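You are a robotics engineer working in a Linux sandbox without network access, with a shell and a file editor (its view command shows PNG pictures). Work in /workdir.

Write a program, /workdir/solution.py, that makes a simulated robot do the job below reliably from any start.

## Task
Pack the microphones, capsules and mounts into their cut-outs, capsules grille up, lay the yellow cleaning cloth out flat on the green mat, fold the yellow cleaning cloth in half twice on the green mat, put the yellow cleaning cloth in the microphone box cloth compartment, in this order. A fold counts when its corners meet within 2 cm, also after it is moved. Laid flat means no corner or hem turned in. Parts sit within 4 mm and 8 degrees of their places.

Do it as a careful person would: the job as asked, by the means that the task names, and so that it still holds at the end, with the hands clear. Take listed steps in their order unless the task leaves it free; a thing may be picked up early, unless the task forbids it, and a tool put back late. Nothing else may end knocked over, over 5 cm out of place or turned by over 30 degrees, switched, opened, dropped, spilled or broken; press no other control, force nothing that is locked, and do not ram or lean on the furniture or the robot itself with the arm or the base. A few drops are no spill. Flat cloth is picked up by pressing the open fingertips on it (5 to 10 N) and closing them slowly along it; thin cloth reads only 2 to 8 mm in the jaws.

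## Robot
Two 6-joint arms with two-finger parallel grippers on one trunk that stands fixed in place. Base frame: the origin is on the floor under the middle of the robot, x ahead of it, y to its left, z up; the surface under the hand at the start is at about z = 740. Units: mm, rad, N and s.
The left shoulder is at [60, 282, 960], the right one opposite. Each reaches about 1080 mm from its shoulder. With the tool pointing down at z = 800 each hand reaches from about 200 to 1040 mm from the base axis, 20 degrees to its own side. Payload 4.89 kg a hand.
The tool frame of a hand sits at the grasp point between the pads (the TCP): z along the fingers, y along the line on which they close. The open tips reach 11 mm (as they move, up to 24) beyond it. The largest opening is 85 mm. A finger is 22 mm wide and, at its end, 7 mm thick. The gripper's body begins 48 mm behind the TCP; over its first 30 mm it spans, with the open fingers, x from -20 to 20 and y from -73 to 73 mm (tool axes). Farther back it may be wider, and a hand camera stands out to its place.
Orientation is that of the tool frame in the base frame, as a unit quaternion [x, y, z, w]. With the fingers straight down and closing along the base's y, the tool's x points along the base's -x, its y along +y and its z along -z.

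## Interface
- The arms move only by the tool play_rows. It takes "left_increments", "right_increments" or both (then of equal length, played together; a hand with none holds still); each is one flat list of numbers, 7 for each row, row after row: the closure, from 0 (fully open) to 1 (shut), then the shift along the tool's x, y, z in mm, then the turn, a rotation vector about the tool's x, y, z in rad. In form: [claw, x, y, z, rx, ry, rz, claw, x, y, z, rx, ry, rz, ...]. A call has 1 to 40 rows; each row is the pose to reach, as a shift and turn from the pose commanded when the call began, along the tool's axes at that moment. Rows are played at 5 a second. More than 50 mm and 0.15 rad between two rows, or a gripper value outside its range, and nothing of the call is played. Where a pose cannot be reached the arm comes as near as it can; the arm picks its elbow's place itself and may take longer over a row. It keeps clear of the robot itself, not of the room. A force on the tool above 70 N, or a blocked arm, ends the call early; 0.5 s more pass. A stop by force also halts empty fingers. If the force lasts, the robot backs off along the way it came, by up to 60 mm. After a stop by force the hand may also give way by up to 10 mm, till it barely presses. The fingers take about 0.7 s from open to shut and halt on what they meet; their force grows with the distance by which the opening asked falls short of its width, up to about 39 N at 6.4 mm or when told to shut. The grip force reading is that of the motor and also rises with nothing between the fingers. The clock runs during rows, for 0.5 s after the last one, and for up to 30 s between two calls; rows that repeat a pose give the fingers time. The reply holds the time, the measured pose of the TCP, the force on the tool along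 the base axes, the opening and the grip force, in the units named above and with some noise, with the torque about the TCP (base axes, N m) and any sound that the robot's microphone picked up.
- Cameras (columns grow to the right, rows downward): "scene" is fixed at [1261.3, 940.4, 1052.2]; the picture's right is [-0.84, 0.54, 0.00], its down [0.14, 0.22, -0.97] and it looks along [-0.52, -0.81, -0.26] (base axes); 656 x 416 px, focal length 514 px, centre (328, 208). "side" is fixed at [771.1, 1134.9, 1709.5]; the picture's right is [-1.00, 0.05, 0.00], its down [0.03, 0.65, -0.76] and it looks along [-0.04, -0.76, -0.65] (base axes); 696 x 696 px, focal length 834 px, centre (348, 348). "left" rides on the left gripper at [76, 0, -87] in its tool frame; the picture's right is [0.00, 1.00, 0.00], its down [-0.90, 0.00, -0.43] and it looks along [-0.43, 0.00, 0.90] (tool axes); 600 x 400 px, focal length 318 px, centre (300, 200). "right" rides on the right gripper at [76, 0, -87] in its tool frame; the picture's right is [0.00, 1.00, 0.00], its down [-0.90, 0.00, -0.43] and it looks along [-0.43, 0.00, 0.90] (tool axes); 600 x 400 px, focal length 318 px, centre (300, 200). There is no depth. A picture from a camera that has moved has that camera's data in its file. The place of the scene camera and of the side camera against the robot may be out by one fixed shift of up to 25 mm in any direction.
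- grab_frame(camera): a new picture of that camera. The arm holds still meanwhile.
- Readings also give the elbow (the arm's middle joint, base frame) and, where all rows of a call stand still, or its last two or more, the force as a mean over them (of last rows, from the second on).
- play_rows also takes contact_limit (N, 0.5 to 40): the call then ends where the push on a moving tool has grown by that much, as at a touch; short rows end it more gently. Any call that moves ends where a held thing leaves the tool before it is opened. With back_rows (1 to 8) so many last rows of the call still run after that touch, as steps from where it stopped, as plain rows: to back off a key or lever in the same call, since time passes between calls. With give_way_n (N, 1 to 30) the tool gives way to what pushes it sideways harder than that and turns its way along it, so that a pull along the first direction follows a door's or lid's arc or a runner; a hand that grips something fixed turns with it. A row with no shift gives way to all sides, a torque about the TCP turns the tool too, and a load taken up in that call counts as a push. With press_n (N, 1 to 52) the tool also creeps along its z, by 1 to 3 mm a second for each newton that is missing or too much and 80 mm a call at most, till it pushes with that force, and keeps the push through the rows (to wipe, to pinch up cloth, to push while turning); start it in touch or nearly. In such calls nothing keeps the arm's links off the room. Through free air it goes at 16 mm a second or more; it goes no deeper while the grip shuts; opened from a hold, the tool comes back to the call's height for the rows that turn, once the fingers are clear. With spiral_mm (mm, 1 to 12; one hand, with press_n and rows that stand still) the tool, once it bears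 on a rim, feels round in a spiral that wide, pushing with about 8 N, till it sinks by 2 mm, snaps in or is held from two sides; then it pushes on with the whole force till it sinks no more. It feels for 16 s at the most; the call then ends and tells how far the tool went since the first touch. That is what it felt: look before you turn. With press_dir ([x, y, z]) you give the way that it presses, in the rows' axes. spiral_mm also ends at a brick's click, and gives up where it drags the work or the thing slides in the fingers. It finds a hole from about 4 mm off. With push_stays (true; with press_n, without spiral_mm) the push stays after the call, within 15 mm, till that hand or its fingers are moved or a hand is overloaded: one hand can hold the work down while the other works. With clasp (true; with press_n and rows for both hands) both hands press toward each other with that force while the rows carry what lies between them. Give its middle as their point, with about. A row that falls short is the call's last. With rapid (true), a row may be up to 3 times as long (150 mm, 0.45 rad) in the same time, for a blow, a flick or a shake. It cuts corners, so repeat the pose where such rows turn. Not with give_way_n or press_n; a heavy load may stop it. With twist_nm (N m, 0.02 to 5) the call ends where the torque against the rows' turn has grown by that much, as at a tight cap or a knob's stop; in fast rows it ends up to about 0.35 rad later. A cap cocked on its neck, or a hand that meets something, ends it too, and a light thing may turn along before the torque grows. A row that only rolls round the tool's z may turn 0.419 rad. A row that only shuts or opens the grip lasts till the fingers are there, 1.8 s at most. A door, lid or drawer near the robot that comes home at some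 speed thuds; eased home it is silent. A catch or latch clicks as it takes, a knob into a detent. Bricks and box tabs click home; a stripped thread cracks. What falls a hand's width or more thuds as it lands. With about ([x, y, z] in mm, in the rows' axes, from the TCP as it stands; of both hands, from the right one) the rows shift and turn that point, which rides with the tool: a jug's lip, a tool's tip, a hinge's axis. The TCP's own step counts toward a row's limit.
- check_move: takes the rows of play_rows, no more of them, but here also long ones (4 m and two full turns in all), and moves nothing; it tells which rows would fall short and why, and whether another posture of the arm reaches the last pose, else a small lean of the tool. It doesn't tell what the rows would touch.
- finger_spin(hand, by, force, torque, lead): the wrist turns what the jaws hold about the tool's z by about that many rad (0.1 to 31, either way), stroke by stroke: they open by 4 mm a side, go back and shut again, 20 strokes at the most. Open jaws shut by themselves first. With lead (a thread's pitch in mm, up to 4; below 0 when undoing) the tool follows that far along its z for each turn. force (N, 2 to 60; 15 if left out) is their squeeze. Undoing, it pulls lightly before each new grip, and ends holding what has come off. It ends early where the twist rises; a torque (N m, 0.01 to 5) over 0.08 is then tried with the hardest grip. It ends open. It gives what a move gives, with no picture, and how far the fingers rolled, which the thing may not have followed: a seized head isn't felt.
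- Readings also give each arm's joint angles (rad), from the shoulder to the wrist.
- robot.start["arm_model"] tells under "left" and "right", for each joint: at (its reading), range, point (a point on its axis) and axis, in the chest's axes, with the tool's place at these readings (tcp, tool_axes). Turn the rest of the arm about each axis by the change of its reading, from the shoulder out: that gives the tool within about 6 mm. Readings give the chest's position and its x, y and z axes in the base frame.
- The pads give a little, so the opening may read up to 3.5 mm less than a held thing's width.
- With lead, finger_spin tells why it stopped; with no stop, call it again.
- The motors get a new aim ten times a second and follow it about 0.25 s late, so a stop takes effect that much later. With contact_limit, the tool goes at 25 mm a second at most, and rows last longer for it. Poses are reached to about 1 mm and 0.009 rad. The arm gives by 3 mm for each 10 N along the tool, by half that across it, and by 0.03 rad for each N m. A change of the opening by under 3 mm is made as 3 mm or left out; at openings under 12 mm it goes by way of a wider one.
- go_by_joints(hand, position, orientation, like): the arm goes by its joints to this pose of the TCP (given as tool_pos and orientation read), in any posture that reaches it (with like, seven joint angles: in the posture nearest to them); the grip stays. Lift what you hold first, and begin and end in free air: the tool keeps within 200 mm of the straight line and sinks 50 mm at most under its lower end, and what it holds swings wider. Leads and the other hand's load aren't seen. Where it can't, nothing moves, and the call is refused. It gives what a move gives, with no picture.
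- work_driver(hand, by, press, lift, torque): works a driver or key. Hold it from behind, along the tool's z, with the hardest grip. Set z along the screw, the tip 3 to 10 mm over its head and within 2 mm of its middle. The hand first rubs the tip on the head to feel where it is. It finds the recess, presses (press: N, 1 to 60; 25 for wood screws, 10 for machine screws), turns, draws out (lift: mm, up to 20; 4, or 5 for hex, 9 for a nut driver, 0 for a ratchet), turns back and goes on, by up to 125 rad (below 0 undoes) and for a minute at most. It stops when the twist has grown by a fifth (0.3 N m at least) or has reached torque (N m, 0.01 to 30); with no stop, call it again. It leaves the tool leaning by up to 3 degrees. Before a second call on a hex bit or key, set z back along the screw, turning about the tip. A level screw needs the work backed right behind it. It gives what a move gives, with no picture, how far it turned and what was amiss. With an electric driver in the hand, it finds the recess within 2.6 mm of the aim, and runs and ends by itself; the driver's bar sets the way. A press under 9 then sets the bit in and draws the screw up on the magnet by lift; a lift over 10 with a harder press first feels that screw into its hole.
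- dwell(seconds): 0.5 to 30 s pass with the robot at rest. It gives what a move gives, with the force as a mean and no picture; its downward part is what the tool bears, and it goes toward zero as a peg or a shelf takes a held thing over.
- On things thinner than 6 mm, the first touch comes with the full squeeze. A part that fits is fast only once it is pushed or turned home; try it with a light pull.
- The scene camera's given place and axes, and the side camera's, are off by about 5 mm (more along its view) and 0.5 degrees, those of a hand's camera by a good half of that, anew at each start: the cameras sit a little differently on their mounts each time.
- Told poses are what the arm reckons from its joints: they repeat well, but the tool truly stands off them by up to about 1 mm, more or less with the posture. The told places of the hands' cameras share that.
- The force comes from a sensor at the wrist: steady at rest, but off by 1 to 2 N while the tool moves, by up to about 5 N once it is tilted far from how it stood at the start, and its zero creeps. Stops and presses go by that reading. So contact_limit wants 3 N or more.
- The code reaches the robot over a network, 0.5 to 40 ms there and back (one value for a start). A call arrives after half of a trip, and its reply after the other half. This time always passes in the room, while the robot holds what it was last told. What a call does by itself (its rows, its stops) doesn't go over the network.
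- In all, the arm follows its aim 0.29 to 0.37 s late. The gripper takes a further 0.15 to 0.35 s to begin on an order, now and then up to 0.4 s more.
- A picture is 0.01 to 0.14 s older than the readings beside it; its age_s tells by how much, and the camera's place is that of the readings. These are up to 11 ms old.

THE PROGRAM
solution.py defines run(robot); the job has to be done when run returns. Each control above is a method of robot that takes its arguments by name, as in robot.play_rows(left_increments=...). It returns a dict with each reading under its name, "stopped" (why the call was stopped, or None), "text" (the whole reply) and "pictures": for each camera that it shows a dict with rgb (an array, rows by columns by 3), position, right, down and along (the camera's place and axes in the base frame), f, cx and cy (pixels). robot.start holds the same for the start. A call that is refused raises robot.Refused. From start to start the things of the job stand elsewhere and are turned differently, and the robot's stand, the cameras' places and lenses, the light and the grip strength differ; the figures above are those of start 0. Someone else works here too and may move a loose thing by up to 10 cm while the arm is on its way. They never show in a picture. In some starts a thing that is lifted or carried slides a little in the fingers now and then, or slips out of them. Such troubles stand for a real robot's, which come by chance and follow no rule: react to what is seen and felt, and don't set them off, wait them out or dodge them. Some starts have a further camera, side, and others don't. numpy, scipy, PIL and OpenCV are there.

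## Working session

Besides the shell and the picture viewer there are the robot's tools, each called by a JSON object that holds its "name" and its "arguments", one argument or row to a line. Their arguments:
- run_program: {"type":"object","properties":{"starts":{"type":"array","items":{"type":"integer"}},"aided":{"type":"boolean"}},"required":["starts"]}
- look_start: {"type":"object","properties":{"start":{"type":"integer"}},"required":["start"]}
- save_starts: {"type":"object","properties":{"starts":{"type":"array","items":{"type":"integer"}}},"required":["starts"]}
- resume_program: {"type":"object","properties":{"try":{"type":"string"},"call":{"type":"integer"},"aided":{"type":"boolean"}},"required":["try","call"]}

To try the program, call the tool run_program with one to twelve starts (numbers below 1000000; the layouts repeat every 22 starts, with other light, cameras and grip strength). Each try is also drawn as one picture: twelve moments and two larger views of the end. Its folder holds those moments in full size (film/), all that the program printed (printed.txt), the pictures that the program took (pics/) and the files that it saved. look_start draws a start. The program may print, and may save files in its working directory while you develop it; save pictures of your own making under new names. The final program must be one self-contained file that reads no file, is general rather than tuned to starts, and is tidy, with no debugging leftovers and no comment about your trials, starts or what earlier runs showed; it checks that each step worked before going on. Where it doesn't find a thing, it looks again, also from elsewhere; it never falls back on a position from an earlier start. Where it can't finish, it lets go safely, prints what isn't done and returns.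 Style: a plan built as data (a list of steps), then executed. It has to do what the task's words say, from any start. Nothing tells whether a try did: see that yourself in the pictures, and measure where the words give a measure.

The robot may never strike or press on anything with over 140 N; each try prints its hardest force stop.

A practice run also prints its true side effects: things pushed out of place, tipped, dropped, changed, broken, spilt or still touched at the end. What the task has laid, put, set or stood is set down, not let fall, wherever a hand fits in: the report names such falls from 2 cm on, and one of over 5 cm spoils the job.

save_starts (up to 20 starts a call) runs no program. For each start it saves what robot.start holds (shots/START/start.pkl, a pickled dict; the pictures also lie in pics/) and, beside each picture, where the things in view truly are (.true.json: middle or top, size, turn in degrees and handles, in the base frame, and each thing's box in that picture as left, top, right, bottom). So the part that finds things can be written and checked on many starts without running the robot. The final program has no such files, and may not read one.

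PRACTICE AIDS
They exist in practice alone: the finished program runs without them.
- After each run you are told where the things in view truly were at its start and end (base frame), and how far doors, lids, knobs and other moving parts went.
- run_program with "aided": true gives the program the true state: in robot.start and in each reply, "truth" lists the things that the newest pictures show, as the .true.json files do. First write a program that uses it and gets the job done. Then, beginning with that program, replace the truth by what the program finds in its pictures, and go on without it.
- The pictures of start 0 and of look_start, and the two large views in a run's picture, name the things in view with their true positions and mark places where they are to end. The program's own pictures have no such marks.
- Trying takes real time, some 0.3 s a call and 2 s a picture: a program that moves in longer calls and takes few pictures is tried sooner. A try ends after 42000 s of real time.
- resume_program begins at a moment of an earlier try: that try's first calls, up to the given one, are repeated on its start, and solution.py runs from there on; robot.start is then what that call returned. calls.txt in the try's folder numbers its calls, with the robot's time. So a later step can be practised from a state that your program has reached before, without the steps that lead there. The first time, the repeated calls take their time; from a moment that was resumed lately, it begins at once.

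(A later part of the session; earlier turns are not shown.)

```bash
cd /workdir; cat src/job.py; cat exp10.py; cat fake2.py
```

```text
# ---------------------------------------------------------------- the job

GRIP_HEIGHT = {"microphone": 8.0, "capsule": 13.0, "mount": 15.5}     # fingertips over the part's underside
GRIP_WIDTH = {"microphone": 20.0, "capsule": 21.0, "mount": 12.0}
HOVER, CARRY = 78.0, 46.0                     # over the table: the open fingertips, a carried part
PROBES = [(0, 0), (1, 0), (-1, 0), (0, 1), (0, -1), (1, 1), (-1, -1), (1, -1), (-1, 1), (2, 0), (-2, 0), (0, 2), (0, -2)]


class Job:
    def __init__(self, robot):
        self.rig = Rig(robot)
        self.arms = self.rig.arms
        self.errors = {}
        self.box = None
        self.packed = set()
        self.outline = box_outline()

    # ------------------------------------------------------------ looking

    def rest_pose(self, hand):
        arm = self.arms[hand]
        return at(arm.base + [340.0, -0.1 * arm.base[1], 0.0], TABLE + 300), tool_down(0.0), FULL_OPEN

    def go(self, hand, tip, axes, opening=FULL_OPEN):
        """Through free air to this pose, while the other hand goes to rest."""
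        ways = {}
        for name, arm in self.arms.items():
            goal = (tip, axes, opening) if name == hand else self.rest_pose(name)
            if name != hand and np.linalg.norm(goal[0] - arm.tip) < 10:
                continue
            over = min(max(goal[0][2], arm.tip[2]), TABLE + 110)
            ways[name] = [(at(arm.tip, max(over, arm.tip[2])),), goal]
        self.must(self.rig.move(hold=2, **ways))
        self.arms[hand].sync(self.rig.reply)

    def must(self, stopped):
        if stopped:
            raise Halt(stopped)

    def picture(self, hand):
        picture = dict(self.rig.picture(hand), opening=self.arms[hand].opening)
        return remounted(picture, self.errors.get(hand, np.zeros(6)))

    def look(self, hand, target, height, yaw=None):
        """A picture from so high over the table, with the target in the middle of the free view."""
        arm = self.arms[hand]
        bearing = arm.bearing(at(target, 0))
        views = []
        for lean, lower in itertools.product(np.arange(-0.3, 0.61, 0.03), (0, 40, 80, 120, 200)):
            axes = turn(np.cross(heading(bearing), UP) * lean) @ tool_down(bearing if yaw is None else yaw, -0.1)
            ray = axes @ unit([-0.215, 0.0, 1.0])
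            tip = at(target, TABLE) + ray * max(height - lower, 200) / ray[2] - axes @ [76.0, 0.0, -87.0 - TIP]
            views.append((abs(lean) + lower / 250 + 9 * (not arm.reaches(tip, axes, 8.0)), tip, axes))
        _, tip, axes = min(views, key=lambda view: view[0])
        self.go(hand, tip, axes)
        return self.picture(hand)

    def scan(self):
        """Pictures of the table from high up near the robot, one after the other."""
        for hand, yaw, lean in [("left", -0.4, 0.15), ("right", 0.3, 0.15), ("left", 0.4, 0.15),
                                ("right", -0.4, 0.15), ("left", -1.2, -0.2), ("left", 1.2, -0.2)]:
            self.go(hand, at(self.arms[hand].base * [1, 0.55, 1] + [440.0, 0, 0], TABLE + 430), tool_down(yaw, lean))
            yield self.picture(hand)

    def nearer_hand(self, point):
        return min(HANDS, key=lambda hand: np.linalg.norm((point[:2] - self.arms[hand].base[:2])) - 120 * (hand == "left"))

    def locate_box(self):
        for picture in self.scan():
            rough = find_box(picture, [650, 0], 600)
            if rough is None:
                continue
            near = self.look(self.nearer_hand(rough), rough, 400)
            rough = find_box(near, rough, 150)
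            if rough is not None:
                self.box, share, _ = fit_outline([near], self.outline, rough, (8, 4, 2))
                log("box", self.box, share)
                if share > 0.6:
                    return near
        raise Halt("the box is not to be seen")

    def calibrate(self, hand):
        """Finds how the hand's camera truly sits, from views of the box with the hand turned and shifted."""
        arm = self.arms[hand]
        for _ in range(3):
            spot = placed(self.box, [0, -70, HOVER])
            ahead = heading(arm.bearing(spot))
            while arm.posture(spot, tool_down(0.0))[0] > arm.LONGEST - 25:
                spot = spot - 10 * ahead
            aside, pictures = 80 * np.cross(UP, ahead), []
            for shift, yaw in [(0, -1.7), (aside + 60 * UP, 0), (0, 0), (60 * UP - aside, 0), (0, 1.7)]:
                self.go(hand, spot + shift, tool_down(angle_of(ahead) + yaw))
                pictures.append(self.picture(hand))
            box, share, error = fit_outline(pictures, self.outline, self.box, (14, 7, 3, 2), True)
            log("calib", hand, box[:2], np.degrees(box[2]).round(2), round(share, 2), error[:3], np.degrees(error[3:]).round(2).tolist())
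            if share > 0.7:
                self.box, self.errors[hand] = box, error
                return
            self.locate_box()
        raise Halt("the views of the box do not agree")

    def track_box(self, picture):
        """Updates the box's pose; False if the picture does not show it where it was."""
        box, share, _ = fit_outline([picture], self.outline, self.box, (5, 3, 2))
        log("track", (box - self.box)[:2], np.degrees(box[2] - self.box[2]).round(2), round(share, 2))
        if share > 0.4:
            self.box = box
        return share > 0.4

    def inspect(self, attempt=0):
        """A picture of the whole box; each further attempt looks from elsewhere."""
        hand = min(self.errors, key=lambda name: np.linalg.norm(self.arms[name].base[:2] - self.box[:2]))
        bearing = self.arms[hand].bearing(at(self.box, 0))
        yaw = bearing + wrap(self.box[2] - bearing, np.pi) + (0.0, 1.2, -1.2)[attempt % 3]
        picture = self.look(hand, self.box, 340 + 60 * (attempt % 2), yaw)
        if not self.track_box(picture):
            self.locate_box()
            picture = self.look(hand, self.box, 340, yaw)
            self.track_box(picture)
        return picture

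    # ------------------------------------------------------------ packing

    def plan_grasp(self, part, goal, others):
        """Hand, tool yaw at the part, tool yaw at the goal, and lean."""
        if part.kind == "capsule":
            yaws = np.radians(np.arange(0, 360, 15))
            pairs = [(yaw, yaw + more) for yaw in yaws for more in (0.0, 0.5, -0.5, 1.0, -1.0)]
        else:
            pairs = [(part.pose[2] + first, goal[2] + second) for first in (0, np.pi) for second in (0, np.pi)]
        best, least = None, np.inf
        for hand, arm in self.arms.items():
            tips = at(part.pose, TABLE + 16), at(goal, TABLE + 16)
            for yaws in pairs:
                for lean in sorted(np.arange(-0.5, 0.51, 0.05), key=abs):
                    if all(arm.reaches(tip + UP * rise, tool_down(yaw, lean), 6.0)
                           for tip, yaw in zip(tips, yaws) for rise in (0, 60)):
                        rolls = [arm.posture(tip, tool_down(yaw, lean))[1] for tip, yaw in zip(tips, yaws)]
                        cost = (6 * abs(lean) + 0.5 * abs(rolls[1] - rolls[0]) + 0.1 * np.abs(rolls).sum()
                                + 0.8 * (hand not in self.errors) + 0.1 * (hand == "right")
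                                + 0.5 * max(0.0, 8.0 - self.finger_room(part, yaws[0], others)))
                        if cost < least:
                            best, least = (hand, *yaws, lean), cost
                        break
        if best is None:
            raise Halt(f"the {part.kind} is out of reach")
        return best

    def finger_room(self, part, yaw, others):
        """The gap that is left beside the fingers when they touch the part."""
        width = GRIP_WIDTH[part.kind] / 2 + 7.0
        corners = placed(np.r_[part.pose[:2], yaw], [(x, y, 0) for x in (-11, 0, 11) for y in (-width, width)])
        gaps = [clearance(corners, other.pose, np.divide(SIZES[other.kind][:2], 2)).min() for other in others]
        if part.level + GRIP_HEIGHT[part.kind] < RIM + 2:
            x, y, _ = within(self.box, corners).T
            walls = abs(clearance(corners, self.box, np.add(INNER_HALF, 3))) - 3
            gaps += [walls.min(), np.where(abs(x) < INNER_HALF[0], abs(y - DIVIDER) - 3, np.inf).min()]
        return min(gaps, default=np.inf)

    def cut_out(self, kind, index):
        x, y, yaw = CUT_OUTS[kind][index]
        return np.r_[placed(self.box, [x, y, 0])[:2], self.box[2] + yaw]

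    def seated(self, picture, kind, index):
        """Whether the picture shows the part's top just where it is when the part sits in this cut-out."""
        goal = self.cut_out(kind, index)
        pose, share, _ = fit_outline([picture], top_outline(kind, FLOOR), goal, (4, 3, 2))
        marks = {"microphone": [(x, 0) for x in range(-40, 41, 10)], "mount": [(0, 0), (2, 0), (-2, 0)],
                 "capsule": [9.6 * heading(angle)[:2] for angle in np.arange(12) * np.pi / 6]}[kind]
        top = placed(pose, [[(*mark, FLOOR + SIZES[kind][2]) for mark in marks]])
        foam = placed(self.box, [[(x, -103.5, FOAM) for x in range(-100, 101, 10)]])
        red = picture["rgb"][..., 0].astype(np.float32)
        pixels = project(picture, foam)
        glow = np.median(sample(red, project(picture, top))) / np.median(sample(red, pixels)[in_sight(picture, pixels)])
        log("seated?", kind, index, (pose - goal)[:2], round(share, 2), round(glow, 2))
        return np.linalg.norm((pose - goal)[:2]) < 2.5 and share > 0.55 and glow > 1.2

    def pack(self, kind, index):
        for attempt in range(8):
            parts = find_parts(self.inspect(attempt), self.box)
            goal = self.cut_out(kind, index)
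            packed = [self.cut_out(kind, other) for name, other in self.packed if name == kind]
            loose = [part for part in parts if part.kind == kind
                     and all(np.linalg.norm(part.pose[:2] - pose[:2]) > 8 for pose in packed)]
            if not loose:
                continue
            part = min(loose, key=lambda part: np.linalg.norm(part.pose[:2] - goal[:2]))
            if self.transfer(part, index, [other for other in parts if other is not part]):
                self.packed.add((kind, index))
                return
        raise Halt(f"the {kind} did not go into its cut-out")

    def transfer(self, part, index, others):
        """One try at bringing the part into its cut-out; tells whether it sits there."""
        kind, rig = part.kind, self.rig
        for _ in range(3):
            hand, yaw, last_yaw, lean = self.plan_grasp(part, self.cut_out(kind, index), others)
            if hand not in self.errors:
                self.calibrate(hand)
            arm, planned = self.arms[hand], part
            self.go(hand, at(part.pose, TABLE + HOVER + part.level - FLOOR), tool_down(yaw, lean))
            picture = self.picture(hand)
            if not self.track_box(picture):
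                return False
            if np.linalg.norm(part.pose[:2] - self.cut_out(kind, index)[:2]) < 6 and self.seated(picture, kind, index):
                return True
            near = [seen for seen in find_parts(picture, self.box)
                    if seen.kind == kind and np.linalg.norm(seen.pose[:2] - part.pose[:2]) < 15]
            if not near:
                return False
            part = near[0]
            twist = 0.0 if kind == "capsule" else wrap(part.pose[2] - planned.pose[2], np.pi)
            if abs(twist) < 0.15:
                break
        last_yaw -= self.box[2]
        grip = GRIP_HEIGHT[kind] + 11 * abs(np.sin(lean))
        spare = np.clip(2 * self.finger_room(part, yaw + twist, others) - 4, 6, 16)
        tip, axes = at(part.pose, TABLE + part.level + grip), tool_down(yaw + twist, lean)
        log("grasp", kind, hand, np.degrees([yaw, twist, lean]), spare, within(self.box, tip))
        self.must(rig.move(step=8, hold=1, **{hand: [(at(tip, TABLE + part.level + 40), axes, GRIP_WIDTH[kind] + spare)]}))
        arm.sync(rig.reply)
        stopped = rig.move(hold=1, options={"contact_limit": 5}, **{hand: [(tip, axes)]})
        if not stopped:
            rig.move(**{hand: [(None, None, 0.0)]})
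            arm.sync(rig.reply)
        if stopped or abs(rig.read(hand, "opening") - GRIP_WIDTH[kind]) > 4:
            self.let_go(hand, GRIP_WIDTH[kind] + spare)
            return False
        ahead = heading(yaw + twist) @ at(arm.tip - at(part.pose, 0), 0)
        grip = arm.tip[2] - TABLE - part.level
        goal = at(self.cut_out(kind, index), TABLE + CARRY + grip)
        last_axes = tool_down(last_yaw + self.box[2], lean)
        stopped = rig.move(step=22, hold=2, **{hand: [(at(arm.tip, goal[2]),), (goal, last_axes)]})
        if rig.read(hand, "opening") < GRIP_WIDTH[kind] - 5:
            log("lost it")
            self.let_go(hand, 30.0)
            return False
        if not stopped and self.track_box(self.picture(hand)):
            goal = at(self.cut_out(kind, index), TABLE + FLOOR + grip) + ahead * heading(last_yaw + self.box[2])
            if self.insert(hand, goal, tool_down(last_yaw + self.box[2], lean), max(0.0, FOAM - FLOOR + 0.5 - GRIP_HEIGHT[kind])):
                self.let_go(hand, GRIP_WIDTH[kind] + 9)
                self.go(hand, at(goal, TABLE + HOVER), arm.axes)
                picture = self.picture(hand)
                return self.track_box(picture) and self.seated(picture, kind, index)
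        log("put back")
        self.must(rig.move(step=22, **{hand: [(at(arm.tip, TABLE + CARRY + grip),), (at(tip, TABLE + CARRY + grip), axes)]}))
        rig.move(step=3, options={"contact_limit": 4}, **{hand: [(tip,)]})
        self.let_go(hand, GRIP_WIDTH[kind] + spare)
        return False

    def insert(self, hand, tip, axes, shy):
        """Lowers the held part into its cut-out, feeling round for it; tells whether it went in."""
        arm, depth = self.arms[hand], FOAM - FLOOR
        if self.rig.move(step=10, hold=2, options={"contact_limit": 5}, **{hand: [(tip + UP * (depth + 4), axes)]}):
            log("early touch", arm.tip - tip)
        else:
            arm.sync(self.rig.reply)
        for x, y in PROBES:
            goal = tip + 0.9 * (x * unit(at(axes[:, 0], 0)) + y * axes[:, 1])
            if x or y:
                self.rig.move(hold=1, **{hand: [(arm.tip + UP * 2.5,), (at(goal, arm.tip[2] + 2.5), axes)]})
            self.rig.move(step=1.2, options={"contact_limit": 3.5},
                          **{hand: [(at(goal, arm.tip[2] - 0.5), axes), (goal + UP * shy,)]})
            log("probe", x, y, np.array(self.rig.read(hand, "tool_pos")) + TIP * axes[:, 2] - tip, self.rig.read(hand, "ft_torque"))
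            if arm.tip[2] - tip[2] < depth - 3.5:
                return True
        return False

    def let_go(self, hand, opening):
        arm = self.arms[hand]
        self.rig.move(**{hand: [(None, None, opening)]})
        self.rig.move(step=15, **{hand: [(at(arm.tip, max(arm.tip[2], TABLE + 55)),)]})

import random as _random
STARTS={532.7:0,620.8:1,571.5:2,705.3:3,514.4:4,532.4:5,729.7:6,623.9:7,548.2:8,607.4:9,575.7:10,631.0:11,632.1:12,564.6:13,614.0:14,542.8:15,628.9:16,604.0:17,590.1:18,580.9:19,672.7:20,629.4:21}
ORDER=[0,2,7,9,10,14,15,17,20,3,5,12]
V={}
def variants(robot):
    s=STARTS.get(robot.start['left_tool_pos'][0],0); k=ORDER.index(s) if s in ORDER else s%12
    V.update(steps=[2,1][k%2],least={1:0.25,2:2.6,4:5.5},closeups=True,lift=[35,35,250][k%3],across=[0,1][k//2%2],slack=6,h0=0.5,h1=0.7,h2=1.0,deeper={1:0,2:4,4:6},
      f1=[1,1,0][k%3],f2=['two','two','K','two',45,'two',70,'K','two',45,70,'two'][k],carry=['K','two','centre'][k//2%3],iron=k%2==0)
    log('VAR',s,V)
def truth(job):
    T=job.rig.robot.thing('yellow cleaning cloth')
    return (within(job.mat,np.array(T[0]['own_corners'],float)),T[0]['lies_open'],T[0]['top_z']-740) if T else (np.zeros((4,3)),0,0)
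def stage(job,name,outline=None):
    c,o,z=truth(job)
    d=dict(name=name,pic=job.rig.robot.n,t=job.rig.robot.t,true=c.round().tolist(),open=o,top=z)
    if outline is not None:
        q=quadrangle(outline,job.mat); d.update(area=round(area_of(outline)/292**2,3),quad=[within(job.mat,k.point)[:2].round().tolist() for k in q],gaps=[round(k.gap,1) for k in q])
    log('STAGE',d)
def good(job,outline):
    if area_of(outline)/292**2<0.975: return False
    q=quadrangle(outline,job.mat); P=within(job.mat,np.array([k.point for k in q]))
    return all(280<k.lengths[0]<310 and abs(k.angle-np.pi/2)<0.09 and k.gap<12 for k in q) and abs(P[0,1]-RIGHT_HEM)<22 and abs(P[1,1]-RIGHT_HEM)<25 and abs(P[0,0]-job.front())<22 and abs(P[3,0]-job.front())<22
def iron(job,outline):
    c,_,_=truth(job); rig=job.rig; done=0
    for k in quadrangle(outline,job.mat):
        j=np.linalg.norm(c[:,:2]-within(job.mat,k.point)[:2],axis=1).argmin()
        if c[j,2]<5 or done>=2: continue
        g=job.grips('left',k,angle_of(k.out))
        if not g: continue
        done+=1; ax=tool_down(g[0].yaw,g[0].lean); P=lambda d,h: job.low('left',k.point+k.out*d,ax,h)
        rig.move(left=[(k.point-k.out*45+UP*90,ax,0.),P(-45,30),P(-45,2.5),P(-45,2.5)]+[P(d,2.5) for d in range(-36,19,9)]+[P(18,15),P(10,60)],hold=2)
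        rig.picture('left'); z1=truth(job)[0][j]
        rig.move(left=[P(-35,30),P(-35,4),P(-20,4),P(-6,4)],hold=1); a=job.arms['left']
        rig.play({'left':[(a.tip,a.axes,0.)]*6},press_n=8); rig.move(step=20,left=[(a.tip+UP*60,)],hold=2)
        rig.picture('left'); log('IRON',j,c[j],'sweep',z1,'press',truth(job)[0][j])
    return done
def fold2(job,q):
    X=heading(job.mat[2]); Y=np.cross(UP,X); rig=job.rig
    if V['f2']!='two':
        a,b=q[0],q[3]
        if V['f2']!='K':
            a=a._replace(point=a.point+V['f2']*a.hems[0],out=-a.hems[1]); b=b._replace(point=b.point+V['f2']*b.hems[1],out=-b.hems[0])
        g=job.fold({'left':(a,b)},2,0)
        return g and job.turn_over(g,{'left':b},2)
    shift=Y*(-55-within(job.mat,q[3].point)[1])
    goals={'left':q[3]._replace(point=q[3].point+shift),'right':q[2]._replace(point=q[2].point+shift)}
    g=job.fold({'left':(q[0],goals['left']),'right':(q[1],goals['right'])},2,1)
    if not g: return False
    dy=-235-within(job.mat,job.arms['left'].tip)[1]
    rig.move(step=25,hold=3,**{h:[(at(a.tip+Y*dy*0.3,TABLE+70),),(at(a.tip+Y*dy,TABLE+130),)] for h,a in job.arms.items()})
    pic=job.picture('left'); rig.picture('right'); stage(job,'drag')
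    o,_=yellow_area(pic,goals['left'].point,200.,2.)
    cs=[k for k in corners_of(o) if k.out@goals['left'].out>0.85 and np.linalg.norm(k.point-goals['left'].point)<60] if o is not None else []
    if cs:
        k=min(cs,key=lambda k:np.linalg.norm(k.point-goals['left'].point)); d=at(k.point-goals['left'].point,0); log('SEEN',within(job.mat,k.point),k.gap)
    else:
        c=truth(job)[0]; d=at(job.on_mat(*c[np.argsort(-c[:,1])[:2]].mean(0))-goals['left'].point,0); log('SEEN no')
    goals={h:k._replace(point=k.point+d) for h,k in goals.items()}
    return job.turn_over(g,goals,2,False)
def carry(job,q):
    job.inspect(); centre=np.mean([k.point for k in q],0); goal=placed(job.box,[0,66,0])
    base=wrap(job.box[2]-angle_of(q[1].point-q[0].point+q[2].point-q[3].point),np.pi/2); best=[]
    for take in ({'K':{'left':q[3]},'centre':{'left':q[1]},'two':{'left':q[0],'right':q[1]}}[V['carry']],{'left':q[3]}):
        way=unit(sum(k.out for k in take.values()))
        for k in (0,1,-1,2):
            R=turn(UP*(base+k*np.pi/2))
            aims={h:(c,angle_of(way),V['deeper'][4],goal+R@(c.point-centre),R@c.out) for h,c in take.items()}
            g=job.choose(aims,False)
            if g: best.append((sum(x.cost for x in g.values())+0.4*abs(wrap(base+k*np.pi/2))+0.3*((R@way)@heading(job.box[2]+np.pi/2)),g,aims,R@way))
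        if best: break
    if not best: log('no carry'); return False
    _,g,aims,way=min(best,key=lambda b:b[0])
    if not job.pinch(g,4): return False
    L=172 if len(g)==1 else 114
    lands={h:job.landing(g[h],*aims[h][3:],False) for h in g}
    ways={h:[(at(job.arms[h].tip+0.25*L*unit(centre-g[h].tip)*(len(g)==1),TABLE+L*0.6),),(at(job.arms[h].tip,TABLE+L+80),),(l.spot-way*(L+75)+UP*(L+80),l.axes),(l.spot-way*30+UP*(FLOOR+40),)] for h,l in lands.items()}
    log('CARRY',list(g),within(job.box,goal+way)[:2]-[0,66])
    return job.lay(ways,lands,FLOOR+4*LAYER+1.5)
def main(robot):
    job=Job2(robot); variants(robot); rnd=_random.Random(1)
    job.locate_box(); job.calibrate('left'); home=job.box.copy(); job.locate_mat()
    job.shift_box(job.parking(),15)
    for it in range(9):
        outline=job.see_cloth(); stage(job,'look',outline)
        if good(job,outline): break
        if it==8 or robot.t>400: return
        corners=corners_of(outline)
        if area_of(outline)>0.9*292**2: corners=[k._replace(gap=min(k.gap,2.),point=k.point-k.out*max(0,k.gap-5)) for k in quadrangle(outline,job.mat)]
        if not any(job.spread(l,r) for w,l,r in job.pairs(corners,rnd) if w>0.75):
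            any(job.fetch(c) for c in sorted(corners,key=lambda c:-trueness(c)-0.15*rnd.random()+max(0,np.linalg.norm((c.point-job.arms['left'].base)[:2])-900)/250))
    if V['iron'] and iron(job,outline): outline=job.see_cloth(); stage(job,'ironed',outline)
    q=quadrangle(outline,job.mat); goals={'left':q[3],'right':q[0]}
    g=job.fold({'left':(q[2],q[3]),'right':(q[1],q[0])},1,V['f1'])
    if not g or not job.turn_over(g,goals,1): log('fold1 failed'); return
    job.cloth=job.cloth-70*heading(job.mat[2]); outline=job.see_cloth(); stage(job,'fold1',outline); q=quadrangle(outline,job.mat)
    job.look('left',q[3].point,230,job.mat[2]); job.look('left',q[0].point,230,job.mat[2])
    if not fold2(job,q): log('fold2 failed'); job.see_cloth(); stage(job,'fail2'); return
    job.cloth=job.cloth-40*heading(job.mat[2]+np.pi/2); outline=job.see_cloth(); stage(job,'fold2',outline); q=quadrangle(outline,job.mat)
    job.look('left',job.cloth,300,job.mat[2])
    ok=carry(job,q); job.inspect(); stage(job,'carry')
    job.shift_box(home,4); stage(job,'end'); c=truth(job)[0]; print('done',ok,np.linalg.norm(c[:,None]-c,axis=2).max().round())
def run(robot):
    try: main(DevRobot(robot))
    except Exception as e:
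        import traceback; log(traceback.format_exc()); print('EXC',repr(e)[:100])
"""Dry run: kinematic robot, painted world (table, mat, box taken from truth, polygon cloth)."""
import sys,os,runpy,pickle,numpy as np,cv2,dv
from fake import Fake,Rot
from lay import layout
from t7 import matpose
class Fake2(Fake):
    def __init__(s,n):
        s.start=pickle.load(open(f'/workdir/shots/{n}/start.pkl','rb')); L=layout(n); s.T=[t for v in L.values() for t in v]; s.start['truth']=s.T; s.cur=dict(s.start); s.t=0
        s.mat=matpose(L); b=L['microphone box'][0]; s.box=np.r_[b['centre'][:2],np.radians(b['yaw'])]
        s.poly=np.array([(10,232),(-40,300),(-120,440),(-170,380),(-120,266)],float)
    def grab_frame(s,camera):
        p=dict(s.start['pictures'].get(camera,s.start['pictures']['scene']))
        if camera in('left','right'):
            A=Rot.from_quat(s.cur[camera+'_orientation']).as_matrix()
            p.update(position=s.cur[camera+'_tool_pos']+A@[76,0,-87],right=A[:,1],down=A@dv.unit([-.9,0,-.43]),along=A@dv.unit([-.43,0,.9]))
            w=dv.on_level(p,np.dstack(np.meshgrid(np.arange(600),np.arange(400))),740.); q=dv.within(s.mat,w); x,y=q[...,0],q[...,1]
            im=np.zeros((400,600,3),np.uint8); im[:]=(90,30,30); im[(x>-220)&(x<610)&(y>-655)]=(200,160,115)
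            im[(abs(x)<185)&(abs(y)<200)]=(70,115,85); im[(x>90)&(x<300)&(y>-625)&(y<-505)]=(150,20,20)
            im[dv.clearance(w,s.box,dv.BOX_HALF)<0]=(40,50,90)
            M=np.zeros((1200,1200),np.uint8); cv2.fillPoly(M,[(s.poly+600).round().astype(np.int32)],255)
            im[dv.sample(M,q[...,:2]+600)>127]=(225,180,60); p['rgb']=im
        return {'pictures':{camera:p},'truth':s.T,'stopped':None}
def square(x0,y0,a=295,b=295): return np.array([(x0,y0),(x0+a,y0),(x0+a,y0+b),(x0,y0+b)],float)
if __name__=='__main__':
  for n in sys.argv[1:]:
    f=Fake2(int(n)); os.makedirs('/tmp/f',exist_ok=True); os.chdir('/tmp/f'); os.environ['W']='4'
    src=open('/workdir/solution.py').read(); G={}; exec(compile(src,'/workdir/solution.py','exec'),G)
    J=G['Job2']
    def lb(j): j.box=f.box.copy()
    def cal(j,h): j.errors[h]=np.zeros(6)
    def insp(j,a=0): f.box=j.box; return j.look('left',j.box,340)
    J.locate_box=lb; J.calibrate=cal; J.inspect=insp; J.track_box=lambda j,p:True
    see=J.see_cloth; k=[0]; x0=-110 if n=='15' else -183
    polys=[f.poly,np.array([(x0+150,-205),(x0+260,-60),(x0+200,190),(x0+60,30)],float),square(x0+5,-180,270,280),square(x0,-192,292,292)]
    def see2(j):
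        if k[0]<4: f.poly=polys[k[0]]
        k[0]+=1; return see(j)
    J.see_cloth=see2; to=J.turn_over
    def to2(j,g,goals,layers,low=True):
        f.poly=square(x0,-192,146,292) if layers==1 else square(x0,-46 if low else -201,146,146); return to(j,g,goals,layers,low)
    J.turn_over=to2; J.holds=lambda j,h,l=1:j.arms[h].opening==0
    pr=f.play_rows
    def pr2(**kw):
        if kw.get('contact_limit')==3: kw['left_increments']=kw['left_increments'][:21]; return dict(pr(**kw),stopped='touch')
        return dict(pr(**kw),stopped=None)
    f.play_rows=pr2
    G['run'](f); print(n,'ok',round(f.t)); os.system('grep -E "^(parking|Trace|  File|[A-Za-z]*Error|Halt|fold|no |PINCH|CARRY|SEEN)" /tmp/f/log.txt | sed "s/PINCH 0//;s/([0-9.]*, /(/g;s/left/L/;s/right/R/" | tr -d "\'" | tr "\n" " "; echo'); os.chdir('/workdir')
```

```bash
cd /workdir; cat src/kit.py; cat exp8.py; cat t7.py lay.py | head -60
```

```text
# ---------------------------------------------------------------- the box and its parts

FLOOR, FOAM, RIM = 8.0, 18.0, 28.0            # heights over the table
BOX_HALF, INNER_HALF = (125.0, 170.0), (119.0, 164.0)
DIVIDER, COMPARTMENT = -40.5, 63.0            # along the box's y
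CUT_OUTS = {                                  # x, y, and the yaw of the part's long side
    "microphone": [(-45.4, -78.5, 0.0), (-45.4, -128.5, 0.0)],
    "capsule": [(45.8, -78.5, 0.0), (45.8, -128.5, 0.0)],
    "mount": [(90.8, -73.5, np.pi / 2), (90.8, -133.5, np.pi / 2)],
}
SIZES = {"microphone": (120.0, 20.0, 20.0), "capsule": (21.0, 21.0, 28.0), "mount": (32.0, 20.0, 33.0)}


def box_outline():
    points = rectangle((0, -103.4), (118.5, 60.1), 18, 12, (RIM, FOAM), "warm")
    points += rectangle((0, 62.8), (118.5, 100.8), 18, 12, (RIM, FLOOR), "warm")
    for x, y, _ in CUT_OUTS["microphone"]:
        points += rectangle((x, y), (61.0, 11.1), 3, 8, (FOAM, FOAM), "red")
    for x, y, _ in CUT_OUTS["capsule"]:
        points += circle((x, y), 10.8, (FOAM, FOAM), "red")
    for x, y, _ in CUT_OUTS["mount"]:
        points += rectangle((x, y), (10.4, 16.5), 3, 8, (FOAM, FOAM), "red")
    return np.array(points)


def find_box(picture, around, half):
    """Rough pose of the box from its blue, grey and wooden areas, or None."""
    def pattern(x, y):
        inner = (abs(x) < INNER_HALF[0]) & (abs(y) < INNER_HALF[1])
        rim = (abs(x) < BOX_HALF[0] + 12) & (abs(y) < BOX_HALF[1] + 12) & ~inner
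        return [(inner & (y > DIVIDER)) - 2.0 * rim, (inner & (y < DIVIDER)) - 2.0 * rim, 3.0 * (inner & (abs(y - DIVIDER) < 4))]

    return match(picture, around, half, FOAM, ("blue", "grey", "wood"), pattern)


Part = namedtuple("Part", "kind pose level")


def top_outline(kind, level):
    """The edges of a part's top that show on any ground: grille, stud, or the two ends."""
    top = (level + SIZES[kind][2],) * 2
    if kind == "capsule":
        return np.array(circle((0, 0), 8.6, top, "red"))
    if kind == "mount":
        return np.array(circle((0, 0), 4.8, top, "less red"))
    return np.array(side((59.5, -3), (59.5, 3), 6, top, "less red") + side((-59.5, 3), (-59.5, -3), 6, top, "less red"))


def level_at(box, point):
    """Height over the table of what a part stands on at this point."""
    x, y, _ = within(box, point)
    if abs(x) > BOX_HALF[0] or abs(y) > BOX_HALF[1]:
        return 0.0
    sunk = any(np.hypot(x - cut[0], y - cut[1]) < 6 for cuts in CUT_OUTS.values() for cut in cuts)
    return FLOOR if sunk or y > DIVIDER else FOAM


def peaks(score, least, apart):
    rows, columns = np.nonzero((score > least) & (score == ndimage.maximum_filter(score, apart)))
    return sorted(zip(columns, rows), key=lambda cell: -score[cell[::-1]])[:6]


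def rings(light):
    """Cells round which the bright ring of a capsule shows."""
    x, y = np.meshgrid(*[np.arange(-14, 15)] * 2)
    radius, sector = np.hypot(x, y), np.floor(np.arctan2(y, x) * 4 / np.pi) % 8
    steps = []
    for index in range(8):
        bands = [(sector == index) & (abs(radius - middle) < 0.9) for middle in (9.6, 5.5, 13.0)]
        ring, inside, outside = (cv2.filter2D(light, -1, (band / band.sum()).astype(np.float32)) for band in bands)
        steps.append(ring - np.maximum(inside, outside))
    return peaks(np.sort(steps, axis=0)[1:4].mean(0), 0.3, 11)


def studs(light, chart, compartment):
    """Cells at which the stud of a mount shows: a bright spot that is brass, or sits on black amid the blue."""
    red, green, blue = np.moveaxis(cv2.blur(chart.hue, (3, 3)), 2, 0)
    brass = (green - blue > 0.07 + 0.8 * (red - green)) & (green - blue > 0.13) & (red > green) & (light > 1.2)
    black = compartment & (abs(blue - red) < 0.07) & (light < 0.9)
    brassy, on_black, dark = (ndimage.uniform_filter(mask.astype(float), size)
                              for mask, size in ((brass, 15), (black, 31), ((light < 1.25) & chart.seen, 25)))
    glow = ndimage.gaussian_filter(np.minimum(light, 2.2) + brass, 3.0)
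    return peaks(glow * ((brassy > 0.02) | (on_black > 0.15)) * (dark > 0.5), 1.4, 21)


def mount_pose(picture, middle, level, on_blue):
    """The pose round this stud at which the base's edges and the bright ends of the cross-bolt show best."""
    base = np.array(rectangle((0, 0), (15.8, 9.8), 2, 3, (level + 0.5, level + 13.5), "cool" if on_blue else "blue"))
    red = cv2.blur(picture["rgb"][..., 0].astype(np.float32), (5, 5))
    poses, edges, bolts = [np.r_[middle[:2], yaw] for yaw in np.arange(24) * np.pi / 24], [], []
    for pose in poses:
        points, pixels, _, _ = find_edges(picture, base, pose, 3)
        edges.append((np.linalg.norm(project(picture, placed(pose, points)) - pixels, axis=1) < 1.5).sum())
        bolts.append(sample(red, project(picture, placed(pose, [[[0, -8, level + 23], [0, 8, level + 23]]]))).min())
    pose = poses[np.argmax(np.array(edges) + (4.0 if on_blue else 30.0) * np.array(bolts) / max(max(bolts), 1.0))]
    return fit_outline([picture], np.r_[top_outline("mount", level), base], pose, (3, 2))[0] if on_blue else pose


def find_parts(picture, box):
    """The parts that the picture shows standing, or for a microphone lying, in or beside the box."""
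    chart = Chart(picture, box, 290.0, FLOOR + 24.0, 1.0)
    local = within(box, chart.points)
    inner = chart.seen & (abs(local[..., :2]) < INNER_HALF).all(2)
    if inner.sum() < 1000:
        return []
    light = (chart.rgb[..., 0] / np.median(chart.rgb[..., :2][inner]) * chart.seen).astype(np.float32)
    guesses = []
    metal = (light > 1.3) & (abs(chart.hue[..., 0] - chart.hue[..., 2] - 0.035) < 0.09)
    metal = ndimage.binary_opening(ndimage.binary_closing(metal, np.ones((4, 4))), np.ones((4, 4)))
    for blob in blobs(metal, 600):
        cell, size, degrees = cv2.minAreaRect(cv2.findNonZero(blob.astype(np.uint8)))
        if 100 < max(size) < 145 and min(size) < 32:
            guesses.append(("microphone", cell, box[2] + np.radians(degrees + 90 * (size[1] > size[0]))))
    guesses += [("capsule", cell, 0.0) for cell in rings(light)]
    guesses += [("mount", cell, 0.0) for cell in studs(light, chart, inner & (local[..., 1] > DIVIDER + 10))]
    parts = []
    for kind, cell, yaw in guesses:
        pixel = project(picture, chart.point(cell))
        level = level_at(box, on_level(picture, pixel, TABLE + FLOOR + SIZES[kind][2]))
        middle = on_level(picture, pixel, TABLE + level + SIZES[kind][2] - 5.0 * (kind == "microphone"))
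        if any(clearance(middle, part.pose, np.divide(SIZES[part.kind][:2], 2)) < 6 for part in parts):
            continue
        pose, share, _ = fit_outline([picture], top_outline(kind, level), np.r_[middle[:2], yaw], (5, 3, 2))
        if kind == "microphone":
            pose = np.r_[(middle + heading(yaw) * (heading(yaw) @ at(pose - middle, 0)))[:2], yaw]
        if share > {"microphone": 0.45, "capsule": 0.8, "mount": 0.3}[kind]:
            if kind == "mount":
                pose = mount_pose(picture, pose, level, level == FLOOR and within(box, middle)[1] > DIVIDER)
            parts.append(Part(kind, pose, level))
    return parts


def clearance(points, pose, half):
    """Distance of the points from a rectangle, negative inside."""
    excess = abs(within(pose, points)[..., :2]) - half
    return np.linalg.norm(np.maximum(excess, 0), axis=-1) + np.minimum(excess.max(-1), 0)

def main(robot):
    job=Job(robot)
    job.locate_box(); job.calibrate(job.nearer_hand(job.box))
    for kind in ('microphone','mount','capsule'):
        for k in (1,0): job.pack(kind,k)
    p=job.look(next(iter(job.errors)),placed(job.box,[0,-100,0]),230)
    job.track_box(p)
    print([int(job.seated(p,kind,k)) for kind in CUT_OUTS for k in (0,1)])
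def run(robot):
    try: main(DevRobot(robot))
    except Exception as e:
        import traceback; log(traceback.format_exc()); print('EXC',repr(e)[:100])
from dv import *
from lay import layout
def matpose(L):
    m=L['green mat'][0]; return np.r_[m['top'][:2],np.radians(m['yaw']+90)]
if __name__=='__main__':
  g=np.dstack(np.meshgrid(np.arange(-500,900,10.),np.arange(-900,500,10.),[0.])).reshape(-1,3) if 0 else np.array([(x,y,0) for x in np.arange(-400,800,10.) for y in np.arange(-800,300,10.)])
  for s in range(22):
    L=layout(s); mat=matpose(L); b=L['microphone box'][0]
    bp=np.r_[within(mat,b['centre'])[:2],np.radians(b['yaw'])-mat[2]]
    leads=np.array([within(mat,t.get('centre',t.get('top')))[:2] for k in L if 'jack' in k for t in L[k]])
    x,y=g[:,0],g[:,1]
    obst=g[((x>90)&(x<300)&(y>-625)&(y<-505))|(x>605)]
    off=g[(x<-220)|(y<-655)]
    zone=g[((x<135)&(y>-220))|((x<-20)&(y>-240))]
    res=[]
    for rots in ([0],np.radians([0,-10,10,-20,20,-30,30,-45,45])):
        c=sorted([(np.hypot(dx,dy)+200*abs(r),dx,dy,r) for dx in range(-300,450,15) for dy in range(-330,200,15) for r in rots])
        for cost,dx,dy,r in c:
            p=bp+[dx,dy,r]
            cs=placed(p,[(i*125,j*170,0) for i in(-1,0,1) for j in(-1,-.5,0,.5,1)])
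            if ((cs[:,0]<135)&(cs[:,1]>-220)).any() or (cs[:,0]<-250).any() or (cs[:,1]<-685).any(): continue
            if clearance(zone,p,BOX_HALF).min()<0: continue
            if all(clearance(obst,bp+np.array([dx,dy,r])*k,BOX_HALF).min()>12 for k in (1,.66,.33)): res.append((dx,dy,round(np.degrees(r)))); break
        else: res.append(None)
    print(s,bp[:2].round(),round(np.degrees(wrap(bp[2]))),res,leads.min(0).round(),leads.max(0).round())
import json,glob,pickle
import numpy as np
def layout(s):
    th={}
    for f in glob.glob(f'shots/{s}/pics/*.true.json'):
        for t in json.load(open(f))['things']: th.setdefault(t['name'],{})[tuple(t.get('centre',t.get('top')))]=t
    return {k:list(v.values()) for k,v in th.items()}
```

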